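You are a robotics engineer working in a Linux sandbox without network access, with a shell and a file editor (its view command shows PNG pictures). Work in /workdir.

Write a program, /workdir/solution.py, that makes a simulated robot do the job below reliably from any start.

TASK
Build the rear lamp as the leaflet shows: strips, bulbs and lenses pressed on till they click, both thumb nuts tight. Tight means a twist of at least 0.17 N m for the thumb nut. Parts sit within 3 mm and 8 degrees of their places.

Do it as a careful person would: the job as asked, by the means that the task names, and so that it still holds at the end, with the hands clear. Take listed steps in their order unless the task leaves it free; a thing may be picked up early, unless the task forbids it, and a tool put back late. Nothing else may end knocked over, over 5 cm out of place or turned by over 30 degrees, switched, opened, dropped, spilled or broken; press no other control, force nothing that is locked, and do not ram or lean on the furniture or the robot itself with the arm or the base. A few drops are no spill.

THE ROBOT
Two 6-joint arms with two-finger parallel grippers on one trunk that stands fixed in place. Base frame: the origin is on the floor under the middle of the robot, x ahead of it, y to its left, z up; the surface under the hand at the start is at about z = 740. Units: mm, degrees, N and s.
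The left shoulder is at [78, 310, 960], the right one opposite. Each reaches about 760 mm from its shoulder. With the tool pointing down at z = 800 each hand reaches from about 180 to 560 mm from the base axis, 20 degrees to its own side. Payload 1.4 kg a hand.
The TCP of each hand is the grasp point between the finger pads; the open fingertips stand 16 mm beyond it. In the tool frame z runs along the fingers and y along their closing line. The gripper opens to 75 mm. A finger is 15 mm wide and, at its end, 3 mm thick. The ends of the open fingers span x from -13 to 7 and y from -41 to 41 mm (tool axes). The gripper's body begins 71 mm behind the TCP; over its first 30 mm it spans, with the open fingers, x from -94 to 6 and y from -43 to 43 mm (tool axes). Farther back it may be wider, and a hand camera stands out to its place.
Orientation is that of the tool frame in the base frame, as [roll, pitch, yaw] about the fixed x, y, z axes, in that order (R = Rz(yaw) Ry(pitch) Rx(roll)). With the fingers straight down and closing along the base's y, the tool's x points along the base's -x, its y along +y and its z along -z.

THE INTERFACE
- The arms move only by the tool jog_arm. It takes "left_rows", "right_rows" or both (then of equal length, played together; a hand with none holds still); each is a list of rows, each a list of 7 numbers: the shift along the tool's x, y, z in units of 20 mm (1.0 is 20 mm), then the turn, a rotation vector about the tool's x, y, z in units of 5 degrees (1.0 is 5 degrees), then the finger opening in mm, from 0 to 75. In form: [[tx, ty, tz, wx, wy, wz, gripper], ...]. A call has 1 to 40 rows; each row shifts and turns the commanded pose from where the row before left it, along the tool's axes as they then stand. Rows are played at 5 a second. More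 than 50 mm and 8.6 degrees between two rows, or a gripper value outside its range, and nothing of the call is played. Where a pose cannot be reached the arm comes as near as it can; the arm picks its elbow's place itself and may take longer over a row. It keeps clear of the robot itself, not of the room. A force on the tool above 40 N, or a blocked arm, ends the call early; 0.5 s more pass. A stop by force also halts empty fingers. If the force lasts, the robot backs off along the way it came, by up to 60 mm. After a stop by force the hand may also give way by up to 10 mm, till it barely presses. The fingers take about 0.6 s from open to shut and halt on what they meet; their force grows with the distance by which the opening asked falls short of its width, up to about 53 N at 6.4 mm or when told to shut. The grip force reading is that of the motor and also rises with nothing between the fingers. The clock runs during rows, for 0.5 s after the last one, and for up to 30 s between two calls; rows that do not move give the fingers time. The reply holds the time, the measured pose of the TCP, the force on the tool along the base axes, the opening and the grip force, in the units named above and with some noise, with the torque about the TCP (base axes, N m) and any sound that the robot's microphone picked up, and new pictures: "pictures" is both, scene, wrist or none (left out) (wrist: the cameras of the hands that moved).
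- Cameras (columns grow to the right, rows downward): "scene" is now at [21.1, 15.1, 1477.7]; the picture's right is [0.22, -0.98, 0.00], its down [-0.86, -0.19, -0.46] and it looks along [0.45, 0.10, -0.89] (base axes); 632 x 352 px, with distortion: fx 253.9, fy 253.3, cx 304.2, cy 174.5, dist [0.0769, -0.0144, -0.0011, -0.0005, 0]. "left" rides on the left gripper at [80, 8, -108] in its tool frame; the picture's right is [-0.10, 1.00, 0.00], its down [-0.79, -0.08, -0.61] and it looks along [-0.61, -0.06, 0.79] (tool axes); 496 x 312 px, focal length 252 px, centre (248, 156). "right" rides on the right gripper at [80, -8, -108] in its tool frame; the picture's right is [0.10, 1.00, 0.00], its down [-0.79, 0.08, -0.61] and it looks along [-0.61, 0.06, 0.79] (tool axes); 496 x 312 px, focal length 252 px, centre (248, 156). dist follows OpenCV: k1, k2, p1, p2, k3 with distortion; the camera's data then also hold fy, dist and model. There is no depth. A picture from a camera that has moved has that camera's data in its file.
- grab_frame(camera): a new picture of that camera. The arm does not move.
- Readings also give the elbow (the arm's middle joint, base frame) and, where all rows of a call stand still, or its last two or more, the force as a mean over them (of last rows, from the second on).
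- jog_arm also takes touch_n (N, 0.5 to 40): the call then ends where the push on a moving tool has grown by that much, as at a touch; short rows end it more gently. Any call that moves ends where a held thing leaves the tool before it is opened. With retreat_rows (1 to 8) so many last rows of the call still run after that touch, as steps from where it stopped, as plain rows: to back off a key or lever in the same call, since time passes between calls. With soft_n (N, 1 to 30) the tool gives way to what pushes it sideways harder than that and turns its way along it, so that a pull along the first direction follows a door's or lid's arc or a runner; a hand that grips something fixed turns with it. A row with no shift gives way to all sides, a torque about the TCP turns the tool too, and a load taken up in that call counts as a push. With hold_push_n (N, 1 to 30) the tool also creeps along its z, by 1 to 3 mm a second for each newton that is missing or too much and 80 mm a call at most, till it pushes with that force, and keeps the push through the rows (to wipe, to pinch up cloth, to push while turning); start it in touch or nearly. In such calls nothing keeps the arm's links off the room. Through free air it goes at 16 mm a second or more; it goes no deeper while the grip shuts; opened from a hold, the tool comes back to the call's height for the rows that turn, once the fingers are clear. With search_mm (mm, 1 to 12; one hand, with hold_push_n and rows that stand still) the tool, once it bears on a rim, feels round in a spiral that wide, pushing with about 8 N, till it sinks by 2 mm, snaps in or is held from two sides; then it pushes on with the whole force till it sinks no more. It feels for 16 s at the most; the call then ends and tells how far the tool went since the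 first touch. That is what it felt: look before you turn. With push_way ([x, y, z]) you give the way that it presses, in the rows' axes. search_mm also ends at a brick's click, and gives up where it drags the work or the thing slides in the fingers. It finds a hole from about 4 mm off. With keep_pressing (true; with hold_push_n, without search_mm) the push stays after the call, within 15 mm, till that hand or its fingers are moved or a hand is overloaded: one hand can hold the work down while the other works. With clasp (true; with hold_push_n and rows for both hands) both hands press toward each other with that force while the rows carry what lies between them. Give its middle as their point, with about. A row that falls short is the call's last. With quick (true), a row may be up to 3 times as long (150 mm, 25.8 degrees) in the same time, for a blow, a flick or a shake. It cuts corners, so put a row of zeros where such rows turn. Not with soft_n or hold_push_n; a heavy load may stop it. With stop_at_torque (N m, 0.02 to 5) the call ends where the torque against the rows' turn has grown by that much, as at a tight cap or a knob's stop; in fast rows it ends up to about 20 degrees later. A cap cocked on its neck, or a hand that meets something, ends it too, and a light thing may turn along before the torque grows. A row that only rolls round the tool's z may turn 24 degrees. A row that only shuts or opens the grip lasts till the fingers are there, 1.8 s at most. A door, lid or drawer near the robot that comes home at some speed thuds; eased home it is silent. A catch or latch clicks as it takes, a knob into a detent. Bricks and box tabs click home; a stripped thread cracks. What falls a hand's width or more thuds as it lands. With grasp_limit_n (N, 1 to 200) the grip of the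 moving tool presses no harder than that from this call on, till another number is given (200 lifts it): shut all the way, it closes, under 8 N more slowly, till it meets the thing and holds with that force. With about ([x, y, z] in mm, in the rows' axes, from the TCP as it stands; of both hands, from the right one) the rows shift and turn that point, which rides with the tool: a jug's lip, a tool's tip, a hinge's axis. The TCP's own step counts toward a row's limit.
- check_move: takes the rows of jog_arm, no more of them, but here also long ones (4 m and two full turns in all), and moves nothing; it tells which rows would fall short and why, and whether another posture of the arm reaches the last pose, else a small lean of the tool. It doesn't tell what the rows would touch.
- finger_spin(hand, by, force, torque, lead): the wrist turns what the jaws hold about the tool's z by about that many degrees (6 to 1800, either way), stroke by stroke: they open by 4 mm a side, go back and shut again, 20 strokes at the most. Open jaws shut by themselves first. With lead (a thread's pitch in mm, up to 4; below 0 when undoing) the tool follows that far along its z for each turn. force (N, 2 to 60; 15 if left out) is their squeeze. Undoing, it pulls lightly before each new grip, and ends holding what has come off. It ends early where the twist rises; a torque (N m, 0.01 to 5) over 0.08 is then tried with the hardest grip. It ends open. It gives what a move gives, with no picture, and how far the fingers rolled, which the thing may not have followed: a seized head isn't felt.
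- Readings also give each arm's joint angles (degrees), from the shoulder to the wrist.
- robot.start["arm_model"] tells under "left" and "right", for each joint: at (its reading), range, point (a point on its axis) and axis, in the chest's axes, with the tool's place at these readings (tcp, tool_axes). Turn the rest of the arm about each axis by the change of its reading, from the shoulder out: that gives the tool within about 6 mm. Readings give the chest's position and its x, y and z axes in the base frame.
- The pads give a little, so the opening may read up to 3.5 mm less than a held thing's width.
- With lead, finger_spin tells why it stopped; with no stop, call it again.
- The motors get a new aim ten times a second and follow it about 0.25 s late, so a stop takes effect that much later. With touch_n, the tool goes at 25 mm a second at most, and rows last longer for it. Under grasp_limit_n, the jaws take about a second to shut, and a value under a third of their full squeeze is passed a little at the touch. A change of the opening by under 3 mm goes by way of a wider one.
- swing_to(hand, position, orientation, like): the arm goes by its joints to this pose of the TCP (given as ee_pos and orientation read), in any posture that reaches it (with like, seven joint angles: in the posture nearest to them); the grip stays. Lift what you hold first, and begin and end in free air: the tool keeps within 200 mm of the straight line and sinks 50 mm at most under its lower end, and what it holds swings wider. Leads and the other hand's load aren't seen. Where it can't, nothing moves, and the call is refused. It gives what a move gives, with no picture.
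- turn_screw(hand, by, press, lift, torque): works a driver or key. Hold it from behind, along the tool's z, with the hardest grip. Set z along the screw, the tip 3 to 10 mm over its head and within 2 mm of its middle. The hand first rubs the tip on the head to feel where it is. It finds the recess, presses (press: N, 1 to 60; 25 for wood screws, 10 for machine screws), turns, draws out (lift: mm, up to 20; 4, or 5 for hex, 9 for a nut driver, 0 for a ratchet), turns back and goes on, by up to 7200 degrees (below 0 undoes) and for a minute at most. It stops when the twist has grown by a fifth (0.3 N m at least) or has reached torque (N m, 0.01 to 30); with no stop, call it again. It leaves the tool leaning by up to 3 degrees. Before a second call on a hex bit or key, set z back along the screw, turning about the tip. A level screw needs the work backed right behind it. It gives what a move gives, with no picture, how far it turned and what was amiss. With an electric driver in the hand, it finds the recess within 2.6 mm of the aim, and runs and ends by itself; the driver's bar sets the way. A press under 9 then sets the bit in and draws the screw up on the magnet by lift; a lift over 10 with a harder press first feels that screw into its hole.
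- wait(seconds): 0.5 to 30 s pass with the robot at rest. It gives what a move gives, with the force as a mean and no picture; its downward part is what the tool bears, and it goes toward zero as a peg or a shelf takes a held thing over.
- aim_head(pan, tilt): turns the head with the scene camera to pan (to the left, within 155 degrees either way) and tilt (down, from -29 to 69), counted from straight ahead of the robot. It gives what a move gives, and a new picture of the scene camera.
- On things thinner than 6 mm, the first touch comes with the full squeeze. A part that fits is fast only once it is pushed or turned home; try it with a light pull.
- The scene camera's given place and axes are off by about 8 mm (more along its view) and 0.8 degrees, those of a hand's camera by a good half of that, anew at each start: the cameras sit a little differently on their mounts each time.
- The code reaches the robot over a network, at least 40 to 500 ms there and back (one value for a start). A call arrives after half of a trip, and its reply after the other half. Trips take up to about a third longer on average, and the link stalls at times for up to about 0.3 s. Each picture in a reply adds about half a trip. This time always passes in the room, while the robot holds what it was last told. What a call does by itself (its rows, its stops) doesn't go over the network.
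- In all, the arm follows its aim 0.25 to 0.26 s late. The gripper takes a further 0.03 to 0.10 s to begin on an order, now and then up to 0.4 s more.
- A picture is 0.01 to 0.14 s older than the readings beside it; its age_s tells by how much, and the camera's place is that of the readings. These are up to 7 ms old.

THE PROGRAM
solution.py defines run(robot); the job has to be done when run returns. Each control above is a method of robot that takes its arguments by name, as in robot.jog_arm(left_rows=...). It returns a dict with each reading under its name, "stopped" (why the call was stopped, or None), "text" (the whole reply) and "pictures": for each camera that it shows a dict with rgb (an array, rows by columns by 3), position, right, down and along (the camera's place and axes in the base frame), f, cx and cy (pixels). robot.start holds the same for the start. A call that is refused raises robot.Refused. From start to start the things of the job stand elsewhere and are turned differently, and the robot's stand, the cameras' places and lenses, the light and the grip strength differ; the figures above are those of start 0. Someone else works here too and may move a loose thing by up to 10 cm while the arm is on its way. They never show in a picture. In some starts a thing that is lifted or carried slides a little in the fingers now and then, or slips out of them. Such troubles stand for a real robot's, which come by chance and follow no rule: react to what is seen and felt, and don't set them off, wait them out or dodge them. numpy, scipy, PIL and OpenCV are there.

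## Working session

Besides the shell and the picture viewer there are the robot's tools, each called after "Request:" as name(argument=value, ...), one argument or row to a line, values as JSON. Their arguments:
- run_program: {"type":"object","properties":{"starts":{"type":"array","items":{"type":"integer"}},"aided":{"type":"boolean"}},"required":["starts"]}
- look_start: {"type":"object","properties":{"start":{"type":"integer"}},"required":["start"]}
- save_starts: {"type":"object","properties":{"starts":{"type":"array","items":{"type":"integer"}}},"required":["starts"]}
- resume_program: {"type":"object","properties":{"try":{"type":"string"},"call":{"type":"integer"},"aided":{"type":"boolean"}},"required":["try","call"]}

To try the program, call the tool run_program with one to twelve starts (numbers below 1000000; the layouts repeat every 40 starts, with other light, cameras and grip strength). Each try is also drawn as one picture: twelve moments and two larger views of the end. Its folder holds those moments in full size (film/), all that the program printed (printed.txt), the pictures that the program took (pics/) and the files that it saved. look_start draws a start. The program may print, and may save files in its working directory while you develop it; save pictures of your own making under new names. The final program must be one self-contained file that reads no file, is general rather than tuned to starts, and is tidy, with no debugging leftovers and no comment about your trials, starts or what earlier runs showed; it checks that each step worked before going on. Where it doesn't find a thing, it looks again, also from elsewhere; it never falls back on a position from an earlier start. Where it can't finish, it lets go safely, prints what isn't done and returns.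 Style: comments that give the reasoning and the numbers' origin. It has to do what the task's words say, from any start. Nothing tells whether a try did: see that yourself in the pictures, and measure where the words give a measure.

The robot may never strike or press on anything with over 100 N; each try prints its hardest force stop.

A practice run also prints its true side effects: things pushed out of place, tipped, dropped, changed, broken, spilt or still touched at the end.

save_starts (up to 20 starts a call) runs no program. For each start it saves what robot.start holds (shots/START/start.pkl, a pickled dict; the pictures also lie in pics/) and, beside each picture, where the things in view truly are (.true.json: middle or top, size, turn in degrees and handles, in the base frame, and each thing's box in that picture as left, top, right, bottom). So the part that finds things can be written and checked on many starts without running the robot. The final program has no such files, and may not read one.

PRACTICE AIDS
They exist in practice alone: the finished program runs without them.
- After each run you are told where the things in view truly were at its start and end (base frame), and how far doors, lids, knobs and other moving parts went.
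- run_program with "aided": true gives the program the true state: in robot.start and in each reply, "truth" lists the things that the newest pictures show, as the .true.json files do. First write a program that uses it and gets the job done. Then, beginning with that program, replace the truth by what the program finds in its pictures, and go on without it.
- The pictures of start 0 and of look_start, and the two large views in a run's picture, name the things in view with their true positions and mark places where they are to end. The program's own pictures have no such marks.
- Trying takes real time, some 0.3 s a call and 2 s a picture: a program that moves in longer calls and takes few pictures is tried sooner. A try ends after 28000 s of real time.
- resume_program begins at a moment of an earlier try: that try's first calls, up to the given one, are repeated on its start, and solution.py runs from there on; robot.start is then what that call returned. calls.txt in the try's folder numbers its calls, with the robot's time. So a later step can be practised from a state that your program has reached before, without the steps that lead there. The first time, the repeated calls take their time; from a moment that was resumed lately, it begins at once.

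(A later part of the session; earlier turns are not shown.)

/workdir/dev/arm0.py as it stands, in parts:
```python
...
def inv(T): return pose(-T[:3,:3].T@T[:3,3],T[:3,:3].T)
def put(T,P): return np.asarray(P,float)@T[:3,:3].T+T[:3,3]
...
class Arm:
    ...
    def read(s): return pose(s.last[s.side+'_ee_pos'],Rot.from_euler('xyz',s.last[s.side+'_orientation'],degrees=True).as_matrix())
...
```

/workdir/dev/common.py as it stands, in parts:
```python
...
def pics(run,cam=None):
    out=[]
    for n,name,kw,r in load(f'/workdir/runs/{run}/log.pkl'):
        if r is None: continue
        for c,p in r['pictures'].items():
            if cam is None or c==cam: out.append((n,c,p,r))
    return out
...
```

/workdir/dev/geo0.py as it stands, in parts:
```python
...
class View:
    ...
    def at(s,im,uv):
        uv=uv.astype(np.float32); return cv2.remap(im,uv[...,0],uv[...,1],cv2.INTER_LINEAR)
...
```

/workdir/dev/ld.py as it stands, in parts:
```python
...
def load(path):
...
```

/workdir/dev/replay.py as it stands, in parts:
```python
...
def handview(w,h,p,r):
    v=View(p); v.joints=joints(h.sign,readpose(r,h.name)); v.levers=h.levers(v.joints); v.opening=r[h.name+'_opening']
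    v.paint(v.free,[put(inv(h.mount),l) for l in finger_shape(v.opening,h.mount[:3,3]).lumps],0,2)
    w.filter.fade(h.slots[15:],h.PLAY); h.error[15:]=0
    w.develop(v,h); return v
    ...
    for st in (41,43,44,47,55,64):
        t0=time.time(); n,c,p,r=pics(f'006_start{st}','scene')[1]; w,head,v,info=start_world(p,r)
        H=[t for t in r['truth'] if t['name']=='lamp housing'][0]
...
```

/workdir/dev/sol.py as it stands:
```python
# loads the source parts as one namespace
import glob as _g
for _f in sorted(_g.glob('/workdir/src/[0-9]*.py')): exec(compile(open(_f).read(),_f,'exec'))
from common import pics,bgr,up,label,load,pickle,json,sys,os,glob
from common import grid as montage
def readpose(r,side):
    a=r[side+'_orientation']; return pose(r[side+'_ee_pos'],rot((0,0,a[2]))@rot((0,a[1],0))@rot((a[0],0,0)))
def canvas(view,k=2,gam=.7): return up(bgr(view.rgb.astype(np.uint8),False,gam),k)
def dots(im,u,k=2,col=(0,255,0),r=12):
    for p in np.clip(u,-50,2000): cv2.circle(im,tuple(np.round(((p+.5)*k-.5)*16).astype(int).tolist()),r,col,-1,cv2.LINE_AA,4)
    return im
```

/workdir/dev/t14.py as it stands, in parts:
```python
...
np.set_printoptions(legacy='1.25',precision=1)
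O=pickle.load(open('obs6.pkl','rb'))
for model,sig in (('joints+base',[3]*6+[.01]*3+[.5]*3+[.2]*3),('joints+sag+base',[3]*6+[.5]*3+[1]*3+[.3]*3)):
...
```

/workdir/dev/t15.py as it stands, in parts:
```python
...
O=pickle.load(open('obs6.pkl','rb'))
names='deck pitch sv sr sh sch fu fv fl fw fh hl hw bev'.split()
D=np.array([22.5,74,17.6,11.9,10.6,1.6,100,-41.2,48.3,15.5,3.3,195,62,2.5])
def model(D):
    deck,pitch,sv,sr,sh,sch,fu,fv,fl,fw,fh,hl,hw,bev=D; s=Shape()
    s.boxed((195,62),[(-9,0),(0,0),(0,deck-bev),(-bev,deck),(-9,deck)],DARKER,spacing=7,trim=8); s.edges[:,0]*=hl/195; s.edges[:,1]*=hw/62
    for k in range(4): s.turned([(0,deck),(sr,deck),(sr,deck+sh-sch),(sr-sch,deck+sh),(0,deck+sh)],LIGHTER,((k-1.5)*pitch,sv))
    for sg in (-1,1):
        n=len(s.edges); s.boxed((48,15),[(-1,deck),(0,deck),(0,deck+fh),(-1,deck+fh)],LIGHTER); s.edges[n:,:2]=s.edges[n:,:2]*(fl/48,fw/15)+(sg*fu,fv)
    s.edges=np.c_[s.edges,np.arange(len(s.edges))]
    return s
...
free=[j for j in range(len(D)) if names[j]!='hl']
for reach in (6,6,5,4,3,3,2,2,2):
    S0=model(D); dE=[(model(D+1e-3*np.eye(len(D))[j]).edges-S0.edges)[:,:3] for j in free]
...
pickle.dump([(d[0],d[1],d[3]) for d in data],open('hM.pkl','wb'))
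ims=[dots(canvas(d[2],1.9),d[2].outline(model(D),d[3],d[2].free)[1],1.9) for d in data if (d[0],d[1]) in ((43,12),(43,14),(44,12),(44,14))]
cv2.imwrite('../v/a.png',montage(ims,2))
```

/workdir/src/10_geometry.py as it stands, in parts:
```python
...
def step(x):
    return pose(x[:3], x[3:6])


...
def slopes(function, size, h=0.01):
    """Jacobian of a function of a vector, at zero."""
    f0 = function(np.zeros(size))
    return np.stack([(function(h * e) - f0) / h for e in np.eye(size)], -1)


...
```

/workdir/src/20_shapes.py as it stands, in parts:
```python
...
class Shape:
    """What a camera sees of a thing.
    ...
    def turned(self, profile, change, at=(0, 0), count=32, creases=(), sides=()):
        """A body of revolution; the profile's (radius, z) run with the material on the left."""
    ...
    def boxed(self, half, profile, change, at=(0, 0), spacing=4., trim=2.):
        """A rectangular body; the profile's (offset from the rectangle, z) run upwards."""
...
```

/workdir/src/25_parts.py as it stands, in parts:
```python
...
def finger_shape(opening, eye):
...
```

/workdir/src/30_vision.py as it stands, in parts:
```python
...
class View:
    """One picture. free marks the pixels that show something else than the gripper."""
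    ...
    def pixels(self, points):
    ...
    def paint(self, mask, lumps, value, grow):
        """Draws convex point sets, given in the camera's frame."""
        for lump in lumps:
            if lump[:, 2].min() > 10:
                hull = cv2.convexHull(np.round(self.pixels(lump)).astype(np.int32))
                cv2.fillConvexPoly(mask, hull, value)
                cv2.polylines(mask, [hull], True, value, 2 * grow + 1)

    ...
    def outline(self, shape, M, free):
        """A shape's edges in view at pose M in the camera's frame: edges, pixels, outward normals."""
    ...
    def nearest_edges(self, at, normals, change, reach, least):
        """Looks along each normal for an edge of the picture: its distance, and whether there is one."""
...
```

View /workdir/v/a.png

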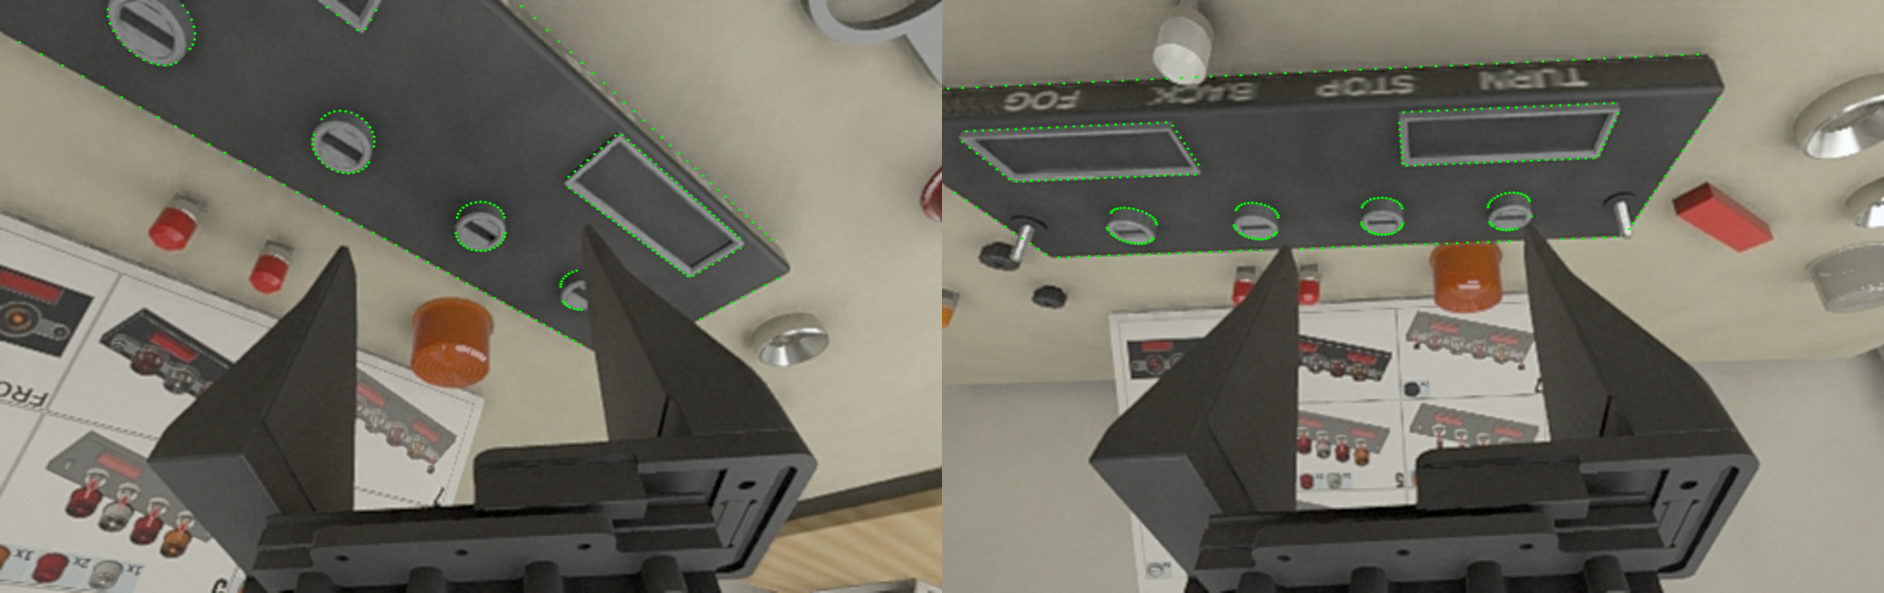

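```bash
cd /workdir/dev; python3 - <<'E'
s=open('t15.py').read()
s=s.replace("hl hw bev'","hl hw bev dr'").replace("195,62,2.5])","195,62,2.5,2])").replace("hl,hw,bev=D","hl,hw,bev,dr=D").replace("[(-9,0),(0,0),(0,deck-bev)","[(-9,0),(-dr,0),(0,deck-bev)").replace("(6,6,5,4,3,3,2,2,2)","(10,10,10,8,8,6,6,5,4,3,3,2,2,2)").replace("((43,12),(43,14),(44,12),(44,14))","((43,13),(43,11),(44,12),(44,13))")
open('t15.py','w').write(s)
E
OMP_NUM_THREADS=1 python3 t15.py | tail -n 12 | cut -c1-260 | sed -n '1p;4p;8p;12p'
```

```text
0.477 0.68 0.57 {'deck': 30.55, 'pitch': 73.86, 'sv': 17.99, 'sr': 10.94, 'sh': 5.42, 'sch': 0.35, 'fu': 99.29, 'fv': -41.08, 'fl': 48.54, 'fw': 15.93, 'fh': 0.38, 'hl': 195.0, 'hw': 61.93, 'bev': 10.51, 'dr': 4.11}
0.656 0.5 0.47 {'deck': 35.23, 'pitch': 74.35, 'sv': 18.42, 'sr': 11.49, 'sh': 1.57, 'sch': -0.31, 'fu': 99.53, 'fv': -41.84, 'fl': 45.19, 'fw': 12.01, 'fh': -2.17, 'hl': 195.0, 'hw': 61.53, 'bev': 9.69, 'dr': 4.93}
0.492 0.58 0.62 {'deck': 35.56, 'pitch': 74.43, 'sv': 18.57, 'sr': 11.51, 'sh': 1.77, 'sch': 0.27, 'fu': 99.84, 'fv': -41.83, 'fl': 45.27, 'fw': 11.98, 'fh': -1.26, 'hl': 195.0, 'hw': 61.65, 'bev': 8.32, 'dr': 5.14}
0.282 0.66 0.7 {'deck': 35.37, 'pitch': 74.17, 'sv': 18.37, 'sr': 11.6, 'sh': 1.85, 'sch': 0.31, 'fu': 99.64, 'fv': -41.72, 'fl': 45.21, 'fw': 12.05, 'fh': -1.87, 'hl': 195.0, 'hw': 61.41, 'bev': 9.68, 'dr': 4.71}
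```

```bash
cd /workdir/dev; python3 - <<'E'
s=open('t15.py').read()
s=s.replace("(10,10,10,8,8,6,6,5,4,3,3,2,2,2)","(5,4,4,4,3,3,3,2,2,2)").replace("195,62,2.5,2])","195,62,2.5,3.5])").replace("[22.5,74","[25,74")
open('t15.py','w').write(s)
E
OMP_NUM_THREADS=1 python3 t15.py | cut -c1-260 | sed -n '1p;4p;8p;10p'
```

```text
59 8
0.305 0.75 0.62 {'deck': 27.9, 'pitch': 74.19, 'sv': 18.02, 'sr': 11.58, 'sh': 8.29, 'sch': 1.29, 'fu': 100.17, 'fv': -41.08, 'fl': 48.59, 'fw': 15.6, 'fh': 1.65, 'hl': 195.0, 'hw': 61.96, 'bev': 6.05, 'dr': 4.41}
0.259 0.78 0.65 {'deck': 28.39, 'pitch': 74.11, 'sv': 17.79, 'sr': 11.84, 'sh': 8.3, 'sch': 1.22, 'fu': 100.17, 'fv': -41.15, 'fl': 48.54, 'fw': 15.5, 'fh': 2.0, 'hl': 195.0, 'hw': 61.95, 'bev': 5.67, 'dr': 4.48}
0.224 0.78 0.66 {'deck': 28.7, 'pitch': 74.09, 'sv': 17.78, 'sr': 11.91, 'sh': 8.29, 'sch': 1.25, 'fu': 100.19, 'fv': -41.11, 'fl': 48.58, 'fw': 15.53, 'fh': 1.95, 'hl': 195.0, 'hw': 61.95, 'bev': 5.53, 'dr': 4.76}
```

```bash
cd /workdir/dev; cat > t16.py <<'E'
from replay import *
ims=[]
for run,side,n,box in (('006_start44','left',14,(400,15,496,130)),('006_start43','left',14,(310,0,430,115)),('006_start43','left',11,(0,0,0,0)),('006_start44','left',12,(0,0,0,0))):
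    p=[p for k,c,p,r in pics(run,side) if k==n][0]; im=bgr(p,False,.55)
    if box[2]: ims.append(up(im[box[1]:box[3],box[0]:box[2]][::-1,::-1].copy(),5.4))
    else: ims.append(up(im[::-1,::-1].copy(),2))
cv2.imwrite('../v/a.png',montage([ims[0],ims[2],ims[1],ims[3]],2))
print(p.keys(), {k:v for k,v in p.items() if k!='rgb'})
E
OMP_NUM_THREADS=1 python3 t16.py
```

```text
dict_keys(['position', 'right', 'down', 'along', 'f', 'cx', 'cy', 'age_s', 'rgb']) {'position': array([285.4, 196. , 941.6]), 'right': array([-0.58,  0.81,  0.01]), 'down': array([0.55, 0.38, 0.74]), 'along': array([ 0.6 ,  0.44, -0.67]), 'f': 252.4, 'cx': 248.0, 'cy': 156.0, 'age_s': 0.068}
```

View /workdir/v/a.png

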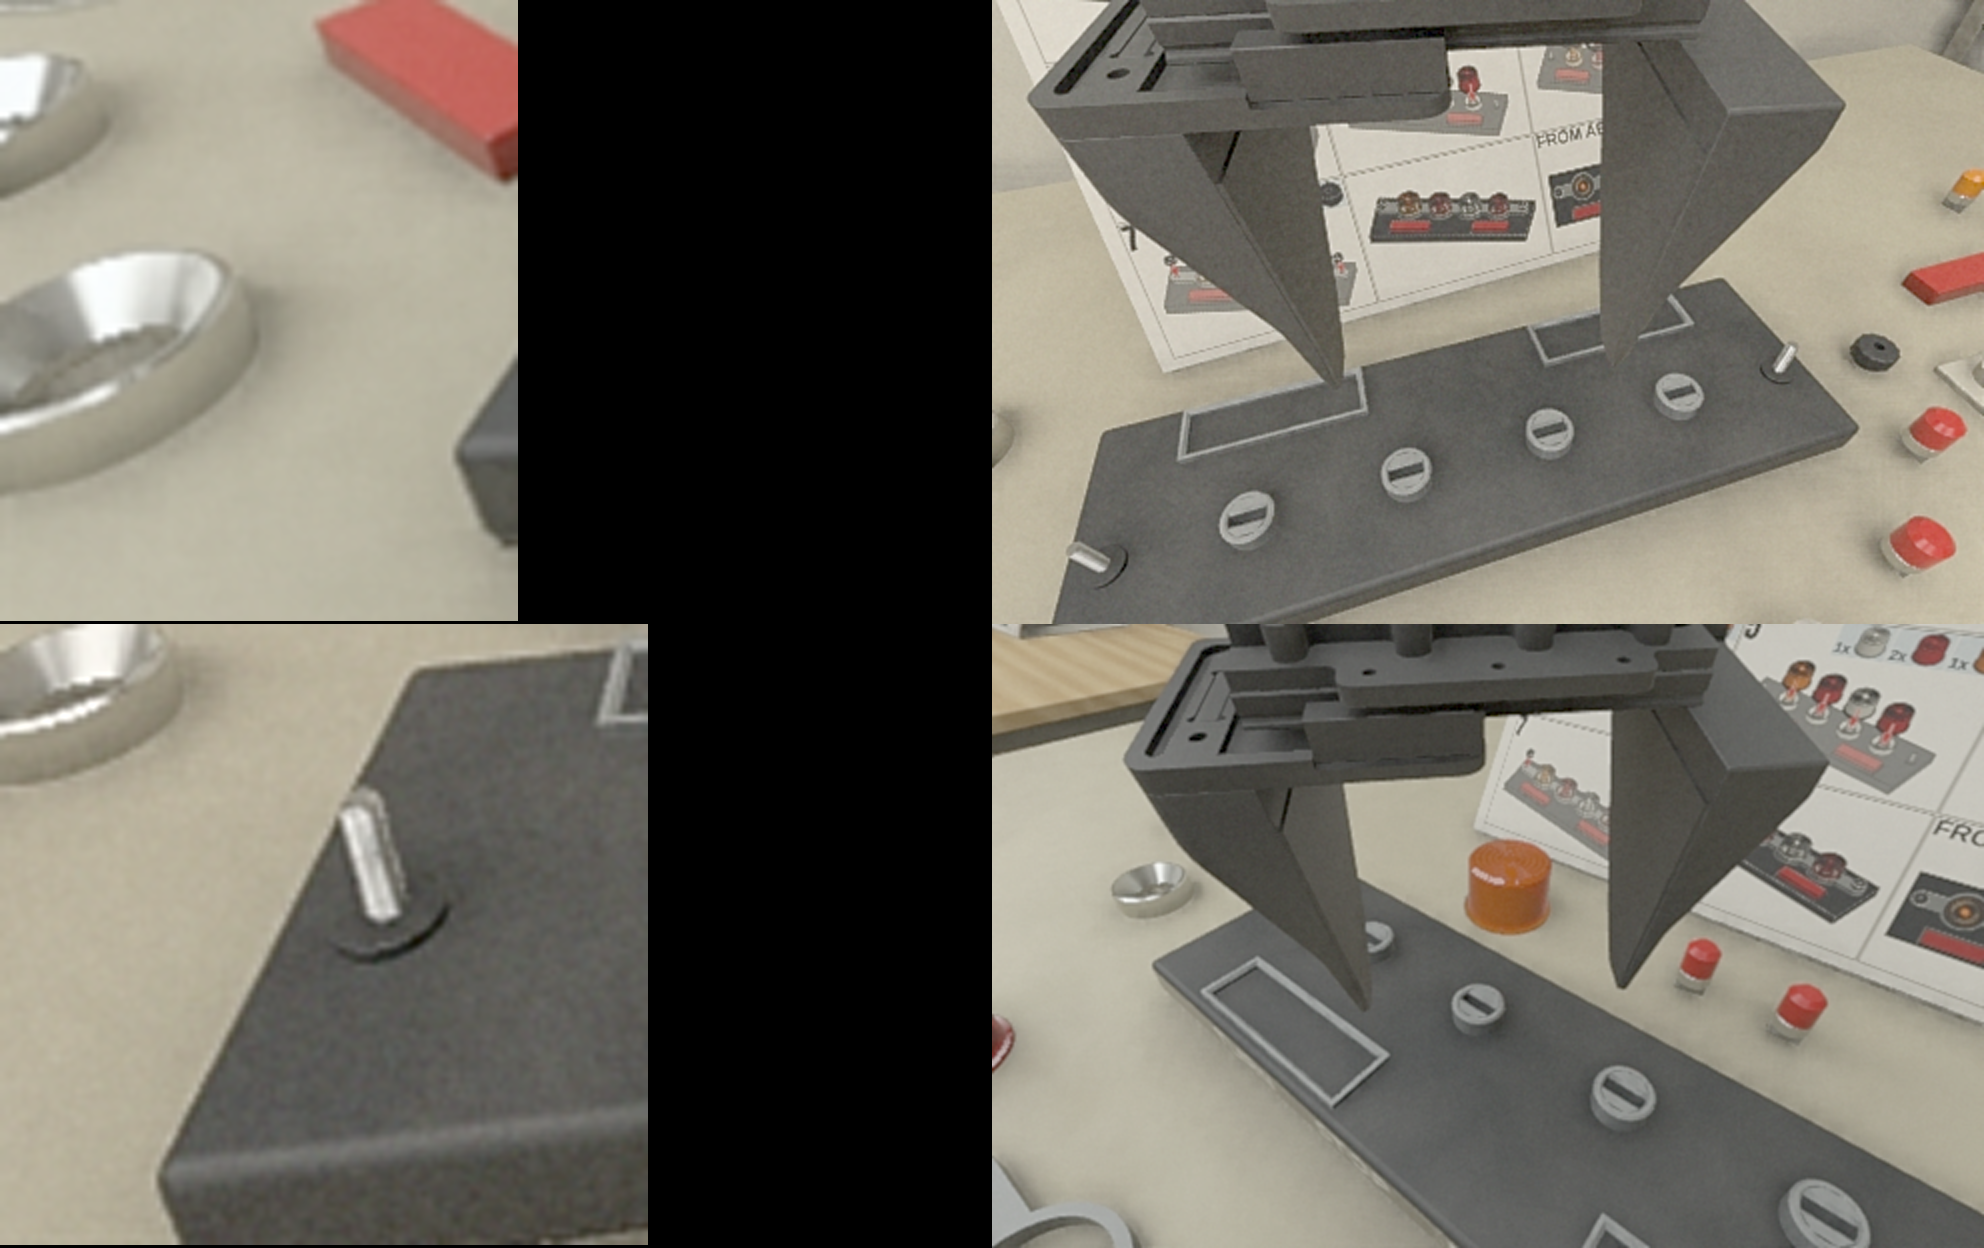

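```bash
cd /workdir/dev; cat > t15.py <<'E'
from replay import *
np.set_printoptions(precision=2)
O=pickle.load(open('obs6.pkl','rb'))
names='zf zb zs pitch sv sr sh sch fu fv fl fw fh hl hw bev'.split()
D=np.array([0,0,0,74,17.8,11.9,10.4,1.4,100,-41.2,48.3,15.5,3.8,195,62,2.5]); deck=22.
def model(D):
    zf,zb,zs,pitch,sv,sr,sh,sch,fu,fv,fl,fw,fh,hl,hw,bev=D; s=Shape()
    s.boxed((195,62),[(-9,0),(0,0),(0,deck-bev),(-bev,deck),(-9,deck)],DARKER,spacing=7,trim=8); E=s.edges; E[:,0]*=hl/195; E[:,1]*=hw/62
    low=E[:,2]==0; E[low,2]=np.where(E[low,7]<-.5,zf,np.where(E[low,7]>.5,zb,zs))
    for k in range(4): s.turned([(0,deck),(sr,deck),(sr,deck+sh-sch),(sr-sch,deck+sh),(0,deck+sh)],LIGHTER,((k-1.5)*pitch,sv))
    for sg in (-1,1):
        n=len(s.edges); s.boxed((48,15),[(-1,deck),(0,deck),(0,deck+fh),(-1,deck+fh)],LIGHTER); s.edges[n:,:2]=s.edges[n:,:2]*(fl/48,fw/15)+(sg*fu,fv)
    s.edges=np.c_[s.edges,np.arange(len(s.edges))]
    return s
data=[]
for (st,side),(tr,X,obs) in O.items():
    P={n:(p,r) for n,c,p,r in pics(f'006_start{st}',side)}
    for n,q,lev,M,post,sh in obs:
        if norm(M[:3,3])>360: continue
        p,r=P[n]; v=View(p); v.paint(v.free,[put(inv(X),l) for l in finger_shape(r[side+'_opening'],X[:3,3]).lumps],0,2); v.free[:2]=v.free[-2:]=0; v.free[:,:2]=v.free[:,-2:]=0
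        data.append([st,n,v,M,5 if st==43 else 1])
print(len(data),sum(d[0]==43 for d in data))
free=[j for j in range(len(D)) if names[j]!='hl']
for reach in (5,5,5,4,4,4,3,3,3,2,2,2):
    S0=model(D); dE=[(model(D+1e-3*np.eye(len(D))[j]).edges-S0.edges)[:,:3] for j in free]
    S=np.eye(len(free))*1e-2; g=np.zeros(len(free)); st=[]; R=[]; shares=[]
    for d in data:
        v,M=d[2],d[3]; e,at,nr=v.outline(S0,M,v.free)
        ray=inv(M)[:3,3]-e[:,:3]; k=~((e[:,2]<10)&((ray*e[:,6:9]).sum(1)/norm(ray,axis=1)<.3)); e,at,nr=e[k],at[k],nr[k]
        dist,ok=v.nearest_edges(at,nr,e[:,9:12],reach,1.2); i=e[:,13].astype(int)
        f=lambda M,P:(v.pixels(put(M,P))*nr).sum(1); f0=f(M,e[:,:3])
        A=np.c_[slopes(lambda x:f(M@step(x),e[:,:3]),6),np.ones(len(e))]; B=np.stack([(f(M,e[:,:3]+q[i])-f0)/1e-3 for q in dE],1); r=-dist
        w=ok/(1+(r/(reach/3))**2)**2*d[4]; AA=np.linalg.inv(A.T@(A*w[:,None])+np.diag([1e-3]*6+[30])); AB=A.T@(B*w[:,None]); Ar=A.T@(w*r)
        S+=B.T@(B*w[:,None])-AB.T@AA@AB; g+=B.T@(w*r)-AB.T@AA@Ar; st.append((AA,AB,Ar)); R.append(r[ok]); shares.append(np.mean(ok&(abs(r)<.8)))
    dD=-np.linalg.solve(S,g); D[free]+=dD
    for d,(AA,AB,Ar) in zip(data,st): d[3]=d[3]@step(-AA@(Ar+AB@dD))
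    print(round(np.median(np.abs(np.concatenate(R))),3),round(np.mean(shares),2),round(np.mean([s for s,d in zip(shares,data) if d[0]==43]),2),dict(zip(names,D.round(2).tolist())))
pickle.dump([(d[0],d[1],d[3]) for d in data],open('hM.pkl','wb'))
ims=[dots(canvas(d[2],1.9),d[2].outline(model(D),d[3],d[2].free)[1],1.9) for d in data if (d[0],d[1]) in ((43,13),(43,11),(43,18),(44,14))]
cv2.imwrite('../v/a.png',montage(ims,2))
E
OMP_NUM_THREADS=1 python3 t15.py | cut -c1-280 | sed -n '1p;4p;8p;13p'
```

```text
68 11
0.223 0.81 0.62 {'zf': -1.62, 'zb': 1.35, 'zs': 2.53, 'pitch': 73.98, 'sv': 16.74, 'sr': 11.88, 'sh': 10.03, 'sch': 1.21, 'fu': 100.03, 'fv': -42.06, 'fl': 48.25, 'fw': 15.36, 'fh': 3.51, 'hl': 195.0, 'hw': 61.94, 'bev': 4.47}
0.202 0.83 0.66 {'zf': -2.07, 'zb': 1.62, 'zs': 2.38, 'pitch': 74.0, 'sv': 16.5, 'sr': 11.94, 'sh': 10.03, 'sch': 1.19, 'fu': 100.01, 'fv': -42.31, 'fl': 48.25, 'fw': 15.36, 'fh': 3.45, 'hl': 195.0, 'hw': 61.87, 'bev': 4.35}
0.162 0.84 0.68 {'zf': -2.73, 'zb': 1.6, 'zs': 2.05, 'pitch': 74.11, 'sv': 16.42, 'sr': 11.94, 'sh': 9.93, 'sch': 1.05, 'fu': 100.19, 'fv': -42.37, 'fl': 48.45, 'fw': 15.46, 'fh': 3.01, 'hl': 195.0, 'hw': 61.74, 'bev': 4.0}
```

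```bash
cd /workdir && ls . src dev runs && wc -l src/*.py
```

```text
.:
dev
lay.py
lay2.py
pics
runs
shots
solution.py
src
start0
v

dev:
arm0.py
ba.pkl
ba.py
ba2.pkl
ba2.py
base0.py
cal1.py
cal6.pkl
common.py
cu.py
fing.py
fing0.pkl
fing1.pkl
fing2.py
geo0.py
hM.pkl
kin0.py
ld.py
logwrap.py
mont.py
obs6.pkl
ortho.py
reach.py
replay.py
sol.py
t1.py
t10.py
t11.py
t12.py
t13.py
t14.py
t15.py
t16.py
t2.py
t3.py
t4.py
t5.py
t6.py
t7.py
t8.py
t9.py

runs:
002_start1
004_start0
005_start0
005_start40
005_start80
006_start41
006_start43
006_start44
006_start47
006_start55
006_start64

src:
00_head.py
10_geometry.py
20_shapes.py
25_parts.py
30_vision.py
40_filter.py
50_world.py
    7 src/00_head.py
  136 src/10_geometry.py
   82 src/20_shapes.py
  182 src/25_parts.py
  157 src/30_vision.py
  121 src/40_filter.py
   70 src/50_world.py
  755 total
```

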